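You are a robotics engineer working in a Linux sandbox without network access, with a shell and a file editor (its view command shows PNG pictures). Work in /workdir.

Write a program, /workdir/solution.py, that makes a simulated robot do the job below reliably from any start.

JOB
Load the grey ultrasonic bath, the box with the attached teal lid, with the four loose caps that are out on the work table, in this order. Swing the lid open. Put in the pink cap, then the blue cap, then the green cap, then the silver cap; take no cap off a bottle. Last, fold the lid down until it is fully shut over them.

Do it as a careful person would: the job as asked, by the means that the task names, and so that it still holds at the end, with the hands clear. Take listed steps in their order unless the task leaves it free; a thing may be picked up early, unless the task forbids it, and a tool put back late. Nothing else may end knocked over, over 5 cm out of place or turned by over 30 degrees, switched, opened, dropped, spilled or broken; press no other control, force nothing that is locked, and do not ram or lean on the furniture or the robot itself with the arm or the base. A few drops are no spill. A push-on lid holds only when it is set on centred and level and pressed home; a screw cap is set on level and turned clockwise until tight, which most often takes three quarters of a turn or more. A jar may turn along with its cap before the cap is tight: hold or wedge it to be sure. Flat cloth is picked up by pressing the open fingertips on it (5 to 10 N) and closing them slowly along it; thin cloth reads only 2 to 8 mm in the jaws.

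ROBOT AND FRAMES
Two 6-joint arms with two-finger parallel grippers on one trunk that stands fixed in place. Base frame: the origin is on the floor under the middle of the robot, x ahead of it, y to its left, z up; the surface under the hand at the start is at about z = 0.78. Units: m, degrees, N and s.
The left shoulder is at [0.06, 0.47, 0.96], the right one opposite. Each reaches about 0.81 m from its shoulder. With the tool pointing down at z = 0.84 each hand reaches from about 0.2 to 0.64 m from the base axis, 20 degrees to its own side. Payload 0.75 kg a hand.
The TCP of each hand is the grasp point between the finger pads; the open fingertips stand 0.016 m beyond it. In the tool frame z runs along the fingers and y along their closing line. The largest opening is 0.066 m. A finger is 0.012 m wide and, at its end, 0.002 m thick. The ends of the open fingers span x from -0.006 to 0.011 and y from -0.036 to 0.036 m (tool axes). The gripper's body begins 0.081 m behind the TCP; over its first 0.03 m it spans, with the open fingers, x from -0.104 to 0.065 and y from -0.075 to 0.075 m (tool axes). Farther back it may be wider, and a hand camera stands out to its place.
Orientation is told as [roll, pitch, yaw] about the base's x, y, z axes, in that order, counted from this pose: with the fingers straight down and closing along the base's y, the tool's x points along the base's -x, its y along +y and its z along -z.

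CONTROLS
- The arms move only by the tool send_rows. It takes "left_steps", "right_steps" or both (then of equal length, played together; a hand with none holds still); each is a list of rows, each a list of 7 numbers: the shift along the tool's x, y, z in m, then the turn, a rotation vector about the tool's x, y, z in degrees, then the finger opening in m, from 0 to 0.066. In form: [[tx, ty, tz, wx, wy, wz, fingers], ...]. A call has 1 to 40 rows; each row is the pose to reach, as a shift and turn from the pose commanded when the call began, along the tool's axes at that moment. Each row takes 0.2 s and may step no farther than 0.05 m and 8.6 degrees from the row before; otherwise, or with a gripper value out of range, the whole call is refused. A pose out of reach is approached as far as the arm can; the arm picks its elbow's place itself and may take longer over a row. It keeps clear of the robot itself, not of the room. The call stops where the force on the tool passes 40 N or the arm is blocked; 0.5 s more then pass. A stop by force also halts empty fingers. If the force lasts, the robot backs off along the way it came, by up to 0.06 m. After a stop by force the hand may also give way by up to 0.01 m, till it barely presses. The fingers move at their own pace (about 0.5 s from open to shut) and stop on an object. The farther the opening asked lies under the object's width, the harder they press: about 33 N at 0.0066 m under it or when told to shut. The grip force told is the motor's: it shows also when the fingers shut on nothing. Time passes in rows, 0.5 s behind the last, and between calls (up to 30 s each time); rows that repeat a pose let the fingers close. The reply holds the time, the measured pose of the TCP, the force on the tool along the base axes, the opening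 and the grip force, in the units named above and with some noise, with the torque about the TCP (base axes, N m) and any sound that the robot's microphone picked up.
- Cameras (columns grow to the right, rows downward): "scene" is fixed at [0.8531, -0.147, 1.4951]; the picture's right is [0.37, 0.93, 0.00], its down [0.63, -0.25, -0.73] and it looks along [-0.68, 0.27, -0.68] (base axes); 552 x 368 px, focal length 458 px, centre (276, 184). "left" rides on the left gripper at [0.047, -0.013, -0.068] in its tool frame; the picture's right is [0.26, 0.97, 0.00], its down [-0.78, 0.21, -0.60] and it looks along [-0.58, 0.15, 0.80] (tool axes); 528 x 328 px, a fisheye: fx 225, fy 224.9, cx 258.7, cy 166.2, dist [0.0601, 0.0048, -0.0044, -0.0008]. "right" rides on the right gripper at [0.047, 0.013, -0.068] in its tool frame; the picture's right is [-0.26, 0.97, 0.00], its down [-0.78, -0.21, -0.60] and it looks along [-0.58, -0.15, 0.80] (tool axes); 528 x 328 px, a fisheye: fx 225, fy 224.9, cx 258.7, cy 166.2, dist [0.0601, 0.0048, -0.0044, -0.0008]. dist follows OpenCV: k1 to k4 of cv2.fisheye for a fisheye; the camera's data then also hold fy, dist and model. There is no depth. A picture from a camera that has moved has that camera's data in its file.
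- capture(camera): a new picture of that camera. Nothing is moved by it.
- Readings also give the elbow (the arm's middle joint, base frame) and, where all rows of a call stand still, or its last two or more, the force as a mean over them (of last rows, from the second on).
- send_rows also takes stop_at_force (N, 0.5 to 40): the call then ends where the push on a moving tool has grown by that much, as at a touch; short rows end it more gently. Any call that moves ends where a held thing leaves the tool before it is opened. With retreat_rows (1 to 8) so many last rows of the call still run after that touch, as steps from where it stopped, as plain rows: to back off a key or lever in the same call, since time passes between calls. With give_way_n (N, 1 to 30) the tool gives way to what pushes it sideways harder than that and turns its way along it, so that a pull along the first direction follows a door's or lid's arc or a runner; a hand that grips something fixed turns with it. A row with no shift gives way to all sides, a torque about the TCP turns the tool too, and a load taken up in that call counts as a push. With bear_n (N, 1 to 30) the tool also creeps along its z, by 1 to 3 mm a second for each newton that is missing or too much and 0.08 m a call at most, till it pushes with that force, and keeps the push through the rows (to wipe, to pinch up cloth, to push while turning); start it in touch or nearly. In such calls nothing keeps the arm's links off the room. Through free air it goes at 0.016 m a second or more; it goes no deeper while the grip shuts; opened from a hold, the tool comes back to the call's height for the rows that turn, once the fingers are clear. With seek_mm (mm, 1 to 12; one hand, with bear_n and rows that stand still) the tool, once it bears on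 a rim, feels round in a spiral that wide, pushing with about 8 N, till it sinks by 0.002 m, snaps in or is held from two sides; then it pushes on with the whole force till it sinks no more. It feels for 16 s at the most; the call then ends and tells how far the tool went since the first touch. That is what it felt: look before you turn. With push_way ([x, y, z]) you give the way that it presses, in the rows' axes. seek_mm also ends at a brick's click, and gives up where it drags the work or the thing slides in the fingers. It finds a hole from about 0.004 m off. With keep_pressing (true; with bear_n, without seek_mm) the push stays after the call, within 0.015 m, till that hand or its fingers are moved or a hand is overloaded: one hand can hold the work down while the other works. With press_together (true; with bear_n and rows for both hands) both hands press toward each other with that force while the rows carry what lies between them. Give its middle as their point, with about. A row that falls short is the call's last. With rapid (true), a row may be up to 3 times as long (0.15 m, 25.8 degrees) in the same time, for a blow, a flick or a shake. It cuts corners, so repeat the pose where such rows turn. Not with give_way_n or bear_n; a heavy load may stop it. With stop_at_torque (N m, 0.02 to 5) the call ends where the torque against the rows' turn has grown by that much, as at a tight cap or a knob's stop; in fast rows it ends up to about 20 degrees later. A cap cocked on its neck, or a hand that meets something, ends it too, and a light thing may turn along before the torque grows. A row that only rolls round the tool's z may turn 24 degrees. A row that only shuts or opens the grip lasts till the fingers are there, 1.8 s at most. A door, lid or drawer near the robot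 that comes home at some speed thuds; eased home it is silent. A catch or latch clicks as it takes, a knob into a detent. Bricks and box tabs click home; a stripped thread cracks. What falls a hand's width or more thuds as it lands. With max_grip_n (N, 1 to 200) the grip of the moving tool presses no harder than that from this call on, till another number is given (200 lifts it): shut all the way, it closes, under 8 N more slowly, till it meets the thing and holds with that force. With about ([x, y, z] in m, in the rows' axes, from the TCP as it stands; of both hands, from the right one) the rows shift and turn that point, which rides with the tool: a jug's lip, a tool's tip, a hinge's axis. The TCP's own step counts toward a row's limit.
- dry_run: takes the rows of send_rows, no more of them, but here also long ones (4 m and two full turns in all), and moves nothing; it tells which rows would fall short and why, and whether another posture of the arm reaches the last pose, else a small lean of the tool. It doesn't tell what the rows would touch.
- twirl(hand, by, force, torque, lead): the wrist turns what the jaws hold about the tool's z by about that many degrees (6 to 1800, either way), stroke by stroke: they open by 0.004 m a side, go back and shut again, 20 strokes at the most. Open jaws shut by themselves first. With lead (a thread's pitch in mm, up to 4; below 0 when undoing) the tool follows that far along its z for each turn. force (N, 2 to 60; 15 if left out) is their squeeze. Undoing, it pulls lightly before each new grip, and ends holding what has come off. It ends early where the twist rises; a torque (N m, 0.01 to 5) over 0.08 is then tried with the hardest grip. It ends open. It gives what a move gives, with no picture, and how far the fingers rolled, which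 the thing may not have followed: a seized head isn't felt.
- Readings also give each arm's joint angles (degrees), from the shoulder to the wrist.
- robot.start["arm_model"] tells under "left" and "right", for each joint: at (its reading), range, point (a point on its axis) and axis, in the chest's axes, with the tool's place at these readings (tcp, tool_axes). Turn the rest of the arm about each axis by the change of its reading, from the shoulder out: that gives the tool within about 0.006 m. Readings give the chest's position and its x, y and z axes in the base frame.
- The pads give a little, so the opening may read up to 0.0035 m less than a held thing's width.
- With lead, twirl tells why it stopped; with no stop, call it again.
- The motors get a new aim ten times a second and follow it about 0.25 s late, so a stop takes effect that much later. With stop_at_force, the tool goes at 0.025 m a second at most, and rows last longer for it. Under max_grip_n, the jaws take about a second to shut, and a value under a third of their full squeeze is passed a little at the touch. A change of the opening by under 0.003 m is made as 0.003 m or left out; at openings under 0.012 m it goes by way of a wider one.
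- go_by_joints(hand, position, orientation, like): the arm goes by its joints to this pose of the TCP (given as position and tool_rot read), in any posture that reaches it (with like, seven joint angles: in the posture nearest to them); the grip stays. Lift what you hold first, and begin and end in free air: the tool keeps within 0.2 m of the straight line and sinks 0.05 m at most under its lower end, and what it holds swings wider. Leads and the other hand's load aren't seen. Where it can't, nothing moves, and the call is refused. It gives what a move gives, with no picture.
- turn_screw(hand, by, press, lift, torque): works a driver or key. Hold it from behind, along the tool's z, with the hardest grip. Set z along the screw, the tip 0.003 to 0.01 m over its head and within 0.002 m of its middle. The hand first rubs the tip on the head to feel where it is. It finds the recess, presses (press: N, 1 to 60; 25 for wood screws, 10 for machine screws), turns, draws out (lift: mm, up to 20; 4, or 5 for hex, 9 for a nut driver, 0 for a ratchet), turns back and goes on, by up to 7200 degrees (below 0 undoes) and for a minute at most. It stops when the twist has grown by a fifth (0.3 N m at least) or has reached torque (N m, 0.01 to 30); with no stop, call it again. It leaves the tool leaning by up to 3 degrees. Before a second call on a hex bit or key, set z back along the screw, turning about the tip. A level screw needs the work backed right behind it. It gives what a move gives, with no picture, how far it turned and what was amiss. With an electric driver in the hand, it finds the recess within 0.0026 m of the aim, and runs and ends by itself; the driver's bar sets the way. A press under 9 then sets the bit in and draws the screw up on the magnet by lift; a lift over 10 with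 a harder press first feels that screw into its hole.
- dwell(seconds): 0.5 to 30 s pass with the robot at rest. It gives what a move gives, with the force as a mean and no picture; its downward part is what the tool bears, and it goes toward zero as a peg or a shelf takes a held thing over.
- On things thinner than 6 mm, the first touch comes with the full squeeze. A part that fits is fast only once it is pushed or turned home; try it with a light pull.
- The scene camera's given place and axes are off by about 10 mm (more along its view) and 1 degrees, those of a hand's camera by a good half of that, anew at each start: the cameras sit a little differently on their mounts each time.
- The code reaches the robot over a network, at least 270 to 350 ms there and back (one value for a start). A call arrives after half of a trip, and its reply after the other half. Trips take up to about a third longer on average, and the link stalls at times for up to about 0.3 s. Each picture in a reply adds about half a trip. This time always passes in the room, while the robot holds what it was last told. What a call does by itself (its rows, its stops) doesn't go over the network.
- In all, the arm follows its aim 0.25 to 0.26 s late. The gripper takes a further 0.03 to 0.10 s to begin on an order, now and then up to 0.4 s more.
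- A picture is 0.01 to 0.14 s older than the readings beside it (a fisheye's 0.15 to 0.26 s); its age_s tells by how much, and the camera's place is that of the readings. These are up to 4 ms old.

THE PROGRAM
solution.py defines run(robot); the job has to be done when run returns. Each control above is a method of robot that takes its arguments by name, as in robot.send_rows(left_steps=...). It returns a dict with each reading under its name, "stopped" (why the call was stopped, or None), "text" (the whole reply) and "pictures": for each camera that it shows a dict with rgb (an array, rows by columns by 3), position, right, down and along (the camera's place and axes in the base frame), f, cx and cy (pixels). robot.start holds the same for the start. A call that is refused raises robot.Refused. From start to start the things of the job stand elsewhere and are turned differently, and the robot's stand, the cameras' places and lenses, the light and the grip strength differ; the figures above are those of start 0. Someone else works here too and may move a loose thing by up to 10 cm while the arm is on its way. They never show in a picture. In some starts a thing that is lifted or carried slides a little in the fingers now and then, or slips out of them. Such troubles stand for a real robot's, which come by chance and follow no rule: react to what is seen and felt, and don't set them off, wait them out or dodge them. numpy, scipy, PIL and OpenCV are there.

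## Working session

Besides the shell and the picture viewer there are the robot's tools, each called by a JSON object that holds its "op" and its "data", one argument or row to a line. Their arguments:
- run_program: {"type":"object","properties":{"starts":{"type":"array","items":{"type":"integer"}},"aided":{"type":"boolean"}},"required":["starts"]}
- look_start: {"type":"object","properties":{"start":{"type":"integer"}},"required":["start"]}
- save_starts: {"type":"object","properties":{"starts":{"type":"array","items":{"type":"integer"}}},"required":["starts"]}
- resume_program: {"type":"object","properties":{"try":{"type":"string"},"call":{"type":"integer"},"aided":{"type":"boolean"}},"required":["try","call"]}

Start 0 reads:
t: 0.0
left_position: [0.3044, 0.181, 1.0907]
left_tool_rot: [0.5, 0.4, -0.1]
left_contact_force: [0.3, 0.5, -0.9]
left_wrist_torque: [-0.01, -0.04, 0.0]
left_finger_gap: 0.066
left_gripper_force: 0.1
left_joint angles: [49.8, 4.5, 0.0, 78.6, 0.0, 97.6, 49.6]
left_elbow: [0.1142, 0.407, 1.2538]
right_position: [0.2734, -0.0964, 1.0897]
right_tool_rot: [-0.5, 0.2, 0.0]
right_contact_force: [0.2, -0.2, 0.3]
right_wrist_torque: [-0.03, 0.0, 0.02]
right_finger_gap: 0.066
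right_gripper_force: 0.0
right_joint angles: [60.3, 15.5, 0.0, 63.6, 0.0, 101.5, 60.2]
right_elbow: [0.1278, -0.35, 1.2329]
chest position: [0.0001, -0.0001, 0.9601]
chest axes: [[1.0, 0.0, 0.0], [0.0, 1.0, 0.0], [0.0, 0.0, 1.0]]
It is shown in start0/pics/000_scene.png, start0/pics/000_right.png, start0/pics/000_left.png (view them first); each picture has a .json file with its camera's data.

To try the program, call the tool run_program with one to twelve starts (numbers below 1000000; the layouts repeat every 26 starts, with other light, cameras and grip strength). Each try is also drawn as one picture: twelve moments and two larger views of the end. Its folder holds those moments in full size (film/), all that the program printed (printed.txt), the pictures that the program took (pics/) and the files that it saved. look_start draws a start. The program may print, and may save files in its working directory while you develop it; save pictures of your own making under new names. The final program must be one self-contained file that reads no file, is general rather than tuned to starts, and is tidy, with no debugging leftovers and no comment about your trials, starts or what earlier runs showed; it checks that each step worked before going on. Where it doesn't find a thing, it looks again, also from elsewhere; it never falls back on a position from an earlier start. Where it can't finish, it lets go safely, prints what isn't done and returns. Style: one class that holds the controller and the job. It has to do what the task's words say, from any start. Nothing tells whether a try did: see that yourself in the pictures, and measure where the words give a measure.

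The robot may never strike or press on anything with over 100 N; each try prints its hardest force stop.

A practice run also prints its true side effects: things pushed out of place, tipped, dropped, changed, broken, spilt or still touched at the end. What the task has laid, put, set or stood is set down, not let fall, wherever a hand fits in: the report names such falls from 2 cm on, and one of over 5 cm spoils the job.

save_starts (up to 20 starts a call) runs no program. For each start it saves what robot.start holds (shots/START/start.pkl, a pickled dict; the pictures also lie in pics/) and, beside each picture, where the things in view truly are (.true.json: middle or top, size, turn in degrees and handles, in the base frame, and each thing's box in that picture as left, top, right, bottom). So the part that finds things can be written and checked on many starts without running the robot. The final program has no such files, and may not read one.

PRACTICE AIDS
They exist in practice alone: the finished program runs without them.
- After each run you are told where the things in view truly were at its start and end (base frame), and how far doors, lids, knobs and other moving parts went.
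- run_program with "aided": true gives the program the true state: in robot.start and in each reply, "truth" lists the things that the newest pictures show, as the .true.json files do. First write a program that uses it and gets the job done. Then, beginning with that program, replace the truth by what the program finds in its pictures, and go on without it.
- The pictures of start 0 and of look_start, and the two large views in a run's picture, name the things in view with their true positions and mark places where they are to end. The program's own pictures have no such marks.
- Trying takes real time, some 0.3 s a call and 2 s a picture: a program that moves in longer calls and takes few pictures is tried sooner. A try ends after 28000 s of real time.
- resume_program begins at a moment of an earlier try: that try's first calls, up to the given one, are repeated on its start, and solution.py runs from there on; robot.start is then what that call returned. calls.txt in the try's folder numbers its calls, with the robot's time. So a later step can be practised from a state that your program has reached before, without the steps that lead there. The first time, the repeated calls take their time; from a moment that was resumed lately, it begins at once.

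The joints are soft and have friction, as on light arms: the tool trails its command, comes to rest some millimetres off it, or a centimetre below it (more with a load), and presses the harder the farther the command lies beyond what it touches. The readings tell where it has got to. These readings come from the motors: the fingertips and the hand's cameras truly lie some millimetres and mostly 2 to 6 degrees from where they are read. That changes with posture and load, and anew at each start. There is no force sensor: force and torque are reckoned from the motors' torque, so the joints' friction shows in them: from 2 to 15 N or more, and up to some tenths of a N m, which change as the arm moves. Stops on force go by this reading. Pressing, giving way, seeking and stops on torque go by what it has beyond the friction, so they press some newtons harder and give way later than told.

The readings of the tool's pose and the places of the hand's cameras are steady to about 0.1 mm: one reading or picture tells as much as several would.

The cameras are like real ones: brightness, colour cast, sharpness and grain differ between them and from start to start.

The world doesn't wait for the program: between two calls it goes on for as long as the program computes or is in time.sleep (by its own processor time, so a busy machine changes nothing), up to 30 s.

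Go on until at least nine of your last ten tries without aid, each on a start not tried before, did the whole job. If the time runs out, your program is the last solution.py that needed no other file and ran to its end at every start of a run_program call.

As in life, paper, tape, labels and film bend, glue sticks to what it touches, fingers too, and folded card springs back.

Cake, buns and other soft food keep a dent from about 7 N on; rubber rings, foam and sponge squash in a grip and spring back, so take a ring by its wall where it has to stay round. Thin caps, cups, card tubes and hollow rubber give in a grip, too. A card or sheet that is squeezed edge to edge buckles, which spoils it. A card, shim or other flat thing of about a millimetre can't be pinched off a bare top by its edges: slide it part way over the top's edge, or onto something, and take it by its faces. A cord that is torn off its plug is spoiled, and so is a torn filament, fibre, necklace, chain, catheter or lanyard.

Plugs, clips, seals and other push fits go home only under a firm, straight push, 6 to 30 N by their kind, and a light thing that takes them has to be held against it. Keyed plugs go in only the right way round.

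```bash
cd /workdir; ls -laR . | head -50; cat start0/pics/*.json; nproc; free -g; python3 -c "import numpy, scipy, cv2, PIL; print(numpy.__version__, scipy.__version__, cv2.__version__, PIL.__version__)"; pip list 2>/dev/null
```

```text
.:
total 16
drwxr-xr-x  4 agent agent 4096 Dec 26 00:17 .
drwxr-xr-x 22 root  root  4096 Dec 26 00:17 ..
drwxr-xr-x  2 agent agent 4096 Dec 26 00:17 pics
drwxr-xr-x  3 agent agent 4096 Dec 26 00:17 start0

./pics:
total 8
drwxr-xr-x 2 agent agent 4096 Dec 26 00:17 .
drwxr-xr-x 4 agent agent 4096 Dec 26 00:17 ..

./start0:
total 12
drwxr-xr-x 3 agent agent 4096 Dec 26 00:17 .
drwxr-xr-x 4 agent agent 4096 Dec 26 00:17 ..
drwxr-xr-x 2 agent agent 4096 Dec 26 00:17 pics

./start0/pics:
total 736
drwxr-xr-x 2 agent agent   4096 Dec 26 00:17 .
drwxr-xr-x 3 agent agent   4096 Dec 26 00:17 ..
-rw-r--r-- 1 agent agent    274 Jan  1  1970 000_left.json
-rw-r--r-- 1 agent agent 215524 Jan  1  1970 000_left.png
-rw-r--r-- 1 agent agent    277 Jan  1  1970 000_right.json
-rw-r--r-- 1 agent agent 257591 Jan  1  1970 000_right.png
-rw-r--r-- 1 agent agent    197 Jan  1  1970 000_scene.json
-rw-r--r-- 1 agent agent 256521 Jan  1  1970 000_scene.png
{"position": [0.2569, 0.1674, 1.1597], "right": [-0.254, 0.9672, 0.0103], "down": [0.7805, 0.1987, 0.5928], "along": [0.5713, 0.1587, -0.8053], "f": 225.0, "cx": 258.7, "cy": 166.2, "fy": 224.9, "dist": [0.0601, 0.0048, -0.0044, -0.0008], "model": "fisheye", "age_s": 0.178}{"position": [0.2261, -0.0835, 1.1577], "right": [0.2573, 0.9663, -0.0102], "down": [0.7779, -0.2009, 0.5955], "along": [0.5734, -0.161, -0.8033], "f": 225.0, "cx": 258.7, "cy": 166.2, "fy": 224.9, "dist": [0.0601, 0.0048, -0.0044, -0.0008], "model": "fisheye", "age_s": 0.223}{"position": [0.8531, -0.147, 1.4951], "right": [0.3686, 0.9296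, 0.0], "down": [0.6341, -0.2514, -0.7312], "along": [-0.6797, 0.2695, -0.6822], "f": 458.1, "cx": 276.0, "cy": 184.0, "age_s": 0.035}2
               total        used        free      shared  buff/cache   available
Mem:               3           0           3           0           0           3
Swap:              0           0           0
2.3.5 1.16.1 4.12.0 12.3.0
```

View /workdir/start0/pics/000_scene.png

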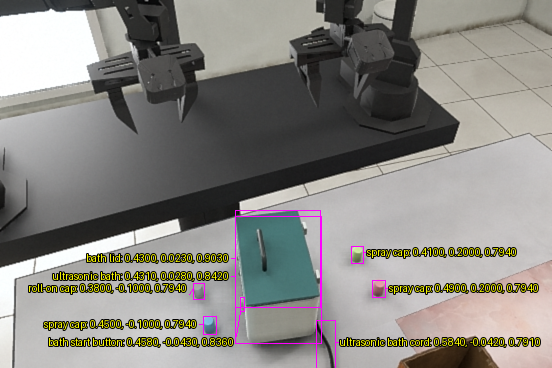

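View /workdir/start0/pics/000_right.png

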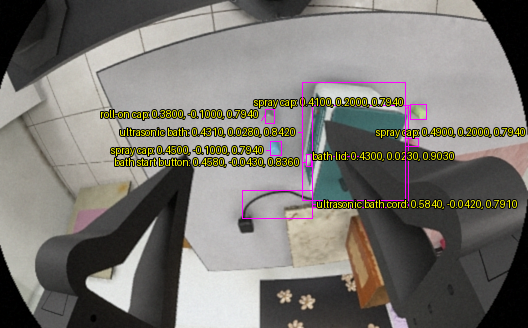

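View /workdir/start0/pics/000_left.png

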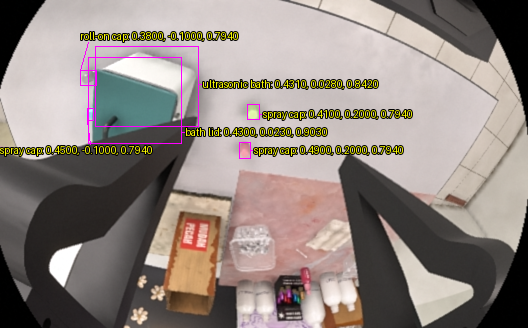

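{"op": "save_starts", "data": {
  "starts": [0,1,2,3,4,5,6,7,8,9,10,11,12,13,14,15,16,17,18,19]
}}

```text
shots/0: start.pkl, pics/000_scene.true.json, pics/000_right.true.json, pics/000_left.true.json
shots/1: start.pkl, pics/000_scene.true.json, pics/000_right.true.json, pics/000_left.true.json
shots/2: start.pkl, pics/000_scene.true.json, pics/000_right.true.json, pics/000_left.true.json
shots/3: start.pkl, pics/000_scene.true.json, pics/000_right.true.json, pics/000_left.true.json
shots/4: start.pkl, pics/000_scene.true.json, pics/000_right.true.json, pics/000_left.true.json
shots/5: start.pkl, pics/000_scene.true.json, pics/000_right.true.json, pics/000_left.true.json
shots/6: start.pkl, pics/000_scene.true.json, pics/000_right.true.json, pics/000_left.true.json
shots/7: start.pkl, pics/000_scene.true.json, pics/000_right.true.json, pics/000_left.true.json
shots/8: start.pkl, pics/000_scene.true.json, pics/000_right.true.json, pics/000_left.true.json
shots/9: start.pkl, pics/000_scene.true.json, pics/000_right.true.json, pics/000_left.true.json
shots/10: start.pkl, pics/000_scene.true.json, pics/000_right.true.json, pics/000_left.true.json
shots/11: start.pkl, pics/000_scene.true.json, pics/000_right.true.json, pics/000_left.true.json
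shots/12: start.pkl, pics/000_scene.true.json, pics/000_right.true.json, pics/000_left.true.json
shots/13: start.pkl, pics/000_scene.true.json, pics/000_right.true.json, pics/000_left.true.json
shots/14: start.pkl, pics/000_scene.true.json, pics/000_right.true.json, pics/000_left.true.json
shots/15: start.pkl, pics/000_scene.true.json, pics/000_right.true.json, pics/000_left.true.json
shots/16: start.pkl, pics/000_scene.true.json, pics/000_right.true.json, pics/000_left.true.json
shots/17: start.pkl, pics/000_scene.true.json, pics/000_right.true.json, pics/000_left.true.json
shots/18: start.pkl, pics/000_scene.true.json, pics/000_right.true.json, pics/000_left.true.json
shots/19: start.pkl, pics/000_scene.true.json, pics/000_right.true.json, pics/000_left.true.json
```

{"op": "save_starts", "data": {
  "starts": [20,21,22,23,24,25,26,27,28,29,30,31,32,33,34,35,36,37,38,39]
}}

```text
shots/20: start.pkl, pics/000_scene.true.json, pics/000_right.true.json, pics/000_left.true.json
shots/21: start.pkl, pics/000_scene.true.json, pics/000_right.true.json, pics/000_left.true.json
shots/22: start.pkl, pics/000_scene.true.json, pics/000_right.true.json, pics/000_left.true.json
shots/23: start.pkl, pics/000_scene.true.json, pics/000_right.true.json, pics/000_left.true.json
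shots/24: start.pkl, pics/000_scene.true.json, pics/000_right.true.json, pics/000_left.true.json
shots/25: start.pkl, pics/000_scene.true.json, pics/000_right.true.json, pics/000_left.true.json
shots/26: start.pkl, pics/000_scene.true.json, pics/000_right.true.json, pics/000_left.true.json
shots/27: start.pkl, pics/000_scene.true.json, pics/000_right.true.json, pics/000_left.true.json
shots/28: start.pkl, pics/000_scene.true.json, pics/000_right.true.json, pics/000_left.true.json
shots/29: start.pkl, pics/000_scene.true.json, pics/000_right.true.json, pics/000_left.true.json
shots/30: start.pkl, pics/000_scene.true.json, pics/000_right.true.json, pics/000_left.true.json
shots/31: start.pkl, pics/000_scene.true.json, pics/000_right.true.json, pics/000_left.true.json
shots/32: start.pkl, pics/000_scene.true.json, pics/000_right.true.json, pics/000_left.true.json
shots/33: start.pkl, pics/000_scene.true.json, pics/000_right.true.json, pics/000_left.true.json
shots/34: start.pkl, pics/000_scene.true.json, pics/000_right.true.json, pics/000_left.true.json
shots/35: start.pkl, pics/000_scene.true.json, pics/000_right.true.json, pics/000_left.true.json
shots/36: start.pkl, pics/000_scene.true.json, pics/000_right.true.json, pics/000_left.true.json
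shots/37: start.pkl, pics/000_scene.true.json, pics/000_right.true.json, pics/000_left.true.json
shots/38: start.pkl, pics/000_scene.true.json, pics/000_right.true.json, pics/000_left.true.json
shots/39: start.pkl, pics/000_scene.true.json, pics/000_right.true.json, pics/000_left.true.json
```

```bash
cd /workdir; ls -R shots/0; cat shots/0/pics/000_scene.true.json; python3 -c "
import pickle
d=pickle.load(open('shots/0/start.pkl','rb'))
for k,v in d.items():
    if k=='pictures':
        for c,p in v.items():
            print(c,{a:(b if a!='rgb' else b.shape) for a,b in p.items()})
    else: print(k,repr(v))
"
```

```text
shots/0:
pics
start.pkl

shots/0/pics:
000_left.json
000_left.png
000_left.true.json
000_right.json
000_right.png
000_right.true.json
000_scene.json
000_scene.png
000_scene.true.json
{"time_s": 0.0, "things": [{"name": "bath lid", "centre": [0.43, 0.023, 0.903], "handles": [[0.426, 0.005, 0.93]], "moves": "turns", "axis": [-0.98, 0.21, 0.0], "pivot": [0.443, 0.084, 0.901], "now": -0.0, "shut_open": [0.0, 100.0], "box": [235, 210, 320, 307]}, {"name": "spray cap", "centre": [0.49, 0.2, 0.794], "size": [0.021, 0.021, 0.027], "yaw": -90.0, "tilt": 0, "foot_top_z": [0.78, 0.807], "box": [372, 280, 385, 297]}, {"name": "spray cap", "centre": [0.45, -0.1, 0.794], "size": [0.021, 0.021, 0.027], "yaw": -90.0, "tilt": 0, "foot_top_z": [0.78, 0.807], "box": [203, 316, 216, 334]}, {"name": "spray cap", "centre": [0.41, 0.2, 0.794], "size": [0.021, 0.021, 0.027], "yaw": -90.0, "tilt": 0, "foot_top_z": [0.78, 0.807], "box": [351, 246, 363, 263]}, {"name": "roll-on cap", "centre": [0.38, -0.1, 0.794], "size": [0.017, 0.017, 0.028], "yaw": -90.0, "tilt": 0, "foot_top_z": [0.78, 0.808], "box": [193, 283, 204, 299]}, {"name": "bath start button", "centre": [0.458, -0.043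, 0.836], "handles": [[0.458, -0.045, 0.836]], "moves": "slides", "axis": [0.21, 0.98, 0.0], "now": -0.0, "shut_open": [0.0, 0.003], "box": [240, 297, 244, 311]}, {"name": "ultrasonic bath", "centre": [0.431, 0.028, 0.842], "size": [0.178, 0.12, 0.124], "yaw": -12.0, "tilt": 0, "foot_top_z": [0.78, 0.904], "box": [235, 216, 321, 343]}, {"name": "ultrasonic bath cord", "centre": [0.584, -0.042, 0.791], "corners": [[0.62, -0.2, 0.813], [0.594, 0.059, 0.783], [0.501, 0.069, 0.805], [0.594, -0.19, 0.81]], "top_z": 0.813, "box": [316, 320, 335, 368]}]}stopped None
text 't: 0.0\nleft_position: [0.3044, 0.181, 1.0907]\nleft_tool_rot: [0.5, 0.4, -0.1]\nleft_contact_force: [0.3, 0.5, -0.9]\nleft_wrist_torque: [-0.01, -0.04, 0.0]\nleft_finger_gap: 0.066\nleft_gripper_force: 0.1\nleft_joint angles: [49.8, 4.5, 0.0, 78.6, 0.0, 97.6, 49.6]\nleft_elbow: [0.1142, 0.407, 1.2538]\nright_position: [0.2734, -0.0964, 1.0897]\nright_tool_rot: [-0.5, 0.2, 0.0]\nright_contact_force: [0.2, -0.2, 0.3]\nright_wrist_torque: [-0.03, 0.0, 0.02]\nright_finger_gap: 0.066\nright_gripper_force: 0.0\nright_joint angles: [60.3, 15.5, 0.0, 63.6, 0.0, 101.5, 60.2]\nright_elbow: [0.1278, -0.35, 1.2329]\nchest position: [0.0001, -0.0001, 0.9601]\nchest axes: [[1.0, 0.0, 0.0], [0.0, 1.0, 0.0], [0.0, 0.0, 1.0]]'
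t 0.0
left_position [0.3044, 0.181, 1.0907]
left_tool_rot [0.5, 0.4, -0.1]
left_contact_force [0.3, 0.5, -0.9]
left_wrist_torque [-0.01, -0.04, 0.0]
left_finger_gap 0.066
left_gripper_force 0.1
left_joint angles [49.8, 4.5, 0.0, 78.6, 0.0, 97.6, 49.6]
left_elbow [0.1142, 0.407, 1.2538]
right_position [0.2734, -0.0964, 1.0897]
right_tool_rot [-0.5, 0.2, 0.0]
right_contact_force [0.2, -0.2, 0.3]
right_wrist_torque [-0.03, 0.0, 0.02]
right_finger_gap 0.066
right_gripper_force 0.0
right_joint angles [60.3, 15.5, 0.0, 63.6, 0.0, 101.5, 60.2]
right_elbow [0.1278, -0.35, 1.2329]
chest position [0.0001, -0.0001, 0.9601]
chest axes [[1.0, 0.0, 0.0], [0.0, 1.0, 0.0], [0.0, 0.0, 1.0]]
scene {'position': array([ 0.8531, -0.147 ,  1.4951]), 'right': array([0.3686, 0.9296, 0.    ]), 'down': array([ 0.6341, -0.2514, -0.7312]), 'along': array([-0.6797,  0.2695, -0.6822]), 'f': 458.1, 'cx': 276.0, 'cy': 184.0, 'age_s': 0.035, 'rgb': (368, 552, 3)}
right {'position': array([ 0.2261, -0.0835,  1.1577]), 'right': array([ 0.2573,  0.9663, -0.0102]), 'down': array([ 0.7779, -0.2009,  0.5955]), 'along': array([ 0.5734, -0.161 , -0.8033]), 'f': 225.0, 'cx': 258.7, 'cy': 166.2, 'fy': 224.9, 'dist': array([ 0.0601,  0.0048, -0.0044, -0.0008]), 'model': 'fisheye', 'age_s': 0.223, 'rgb': (328, 528, 3)}
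left {'position': array([0.2569, 0.1674, 1.1597]), 'right': array([-0.254 ,  0.9672,  0.0103]), 'down': array([0.7805, 0.1987, 0.5928]), 'along': array([ 0.5713,  0.1587, -0.8053]), 'f': 225.0, 'cx': 258.7, 'cy': 166.2, 'fy': 224.9, 'dist': array([ 0.0601,  0.0048, -0.0044, -0.0008]), 'model': 'fisheye', 'age_s': 0.178, 'rgb': (328, 528, 3)}
arm_model {'left': {'at': [49.76, 4.52, 0.0, 78.58, 0.01, 97.59, 49.63], 'range': [[-175.0, 175.0], [-104.0, 70.0], [0.0, 0.0], [2.0, 178.0], [-175.0, 175.0], [-105.0, 126.0], [-175.0, 175.0]], 'point': [[0.06, 0.47, -0.048], [0.06, 0.47, 0.0], [0.06, 0.47, 0.0], [0.1136, 0.4066, 0.2944], [0.2419, 0.2551, 0.3184], [0.306, 0.1793, 0.3304], [0.3052, 0.1803, 0.2257]], 'axis': [[0.0, 0.0, -1.0], [0.7633, 0.646, 0.0], [0.0, 0.0, 0.0], [0.7633, 0.646, 0.0], [-0.6413, 0.7578, -0.1201], [0.7633, 0.646, -0.0001], [0.008, -0.0092, 0.9999]], 'slides': [False, False, False, False, False, False, False], 'tcp': [0.3045, 0.1811, 0.1307], 'tool_axes': [[-1.0, 0.0013, 0.0072], [0.0014, 1.0, 0.0092], [-0.0072, 0.0092, -0.9999]]}, 'right': {'at': [60.27, 15.54, 0.0, 63.59, -0.02, 101.46, 60.24], 'range': [[-175.0, 175.0], [-104.0, 70.0], [0.0, 0.0], [2.0, 178.0], [-175.0, 175.0], [-105.0, 126.0], [-175.0, 175.0]], 'point': [[0.06, -0.47, -0.0481], [0.06, -0.47, 0.0], [0.06, -0.47, 0.0], [0.1283, -0.3504, 0.2731], [0.2257, -0.1798, 0.3108], [0.2744, -0.0945, 0.3296], [0.2739, -0.0955, 0.2249]], 'axis': [[0.0, 0.0, 1.0], [-0.8684, 0.4959, 0.0], [0.0, 0.0, 0.0], [-0.8684, 0.4959, 0.0], [0.487, 0.8528, 0.1886], [-0.8683, 0.496, -0.0004], [-0.0048, -0.0092, -0.9999]], 'slides': [False, False, False, False, False, False, False], 'tcp': [0.2735, -0.0964, 0.1299], 'tool_axes': [[-1.0, 0.0004, 0.004], [0.0004, 1.0, -0.0092], [-0.004, -0.0092, -1.0]]}}
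```

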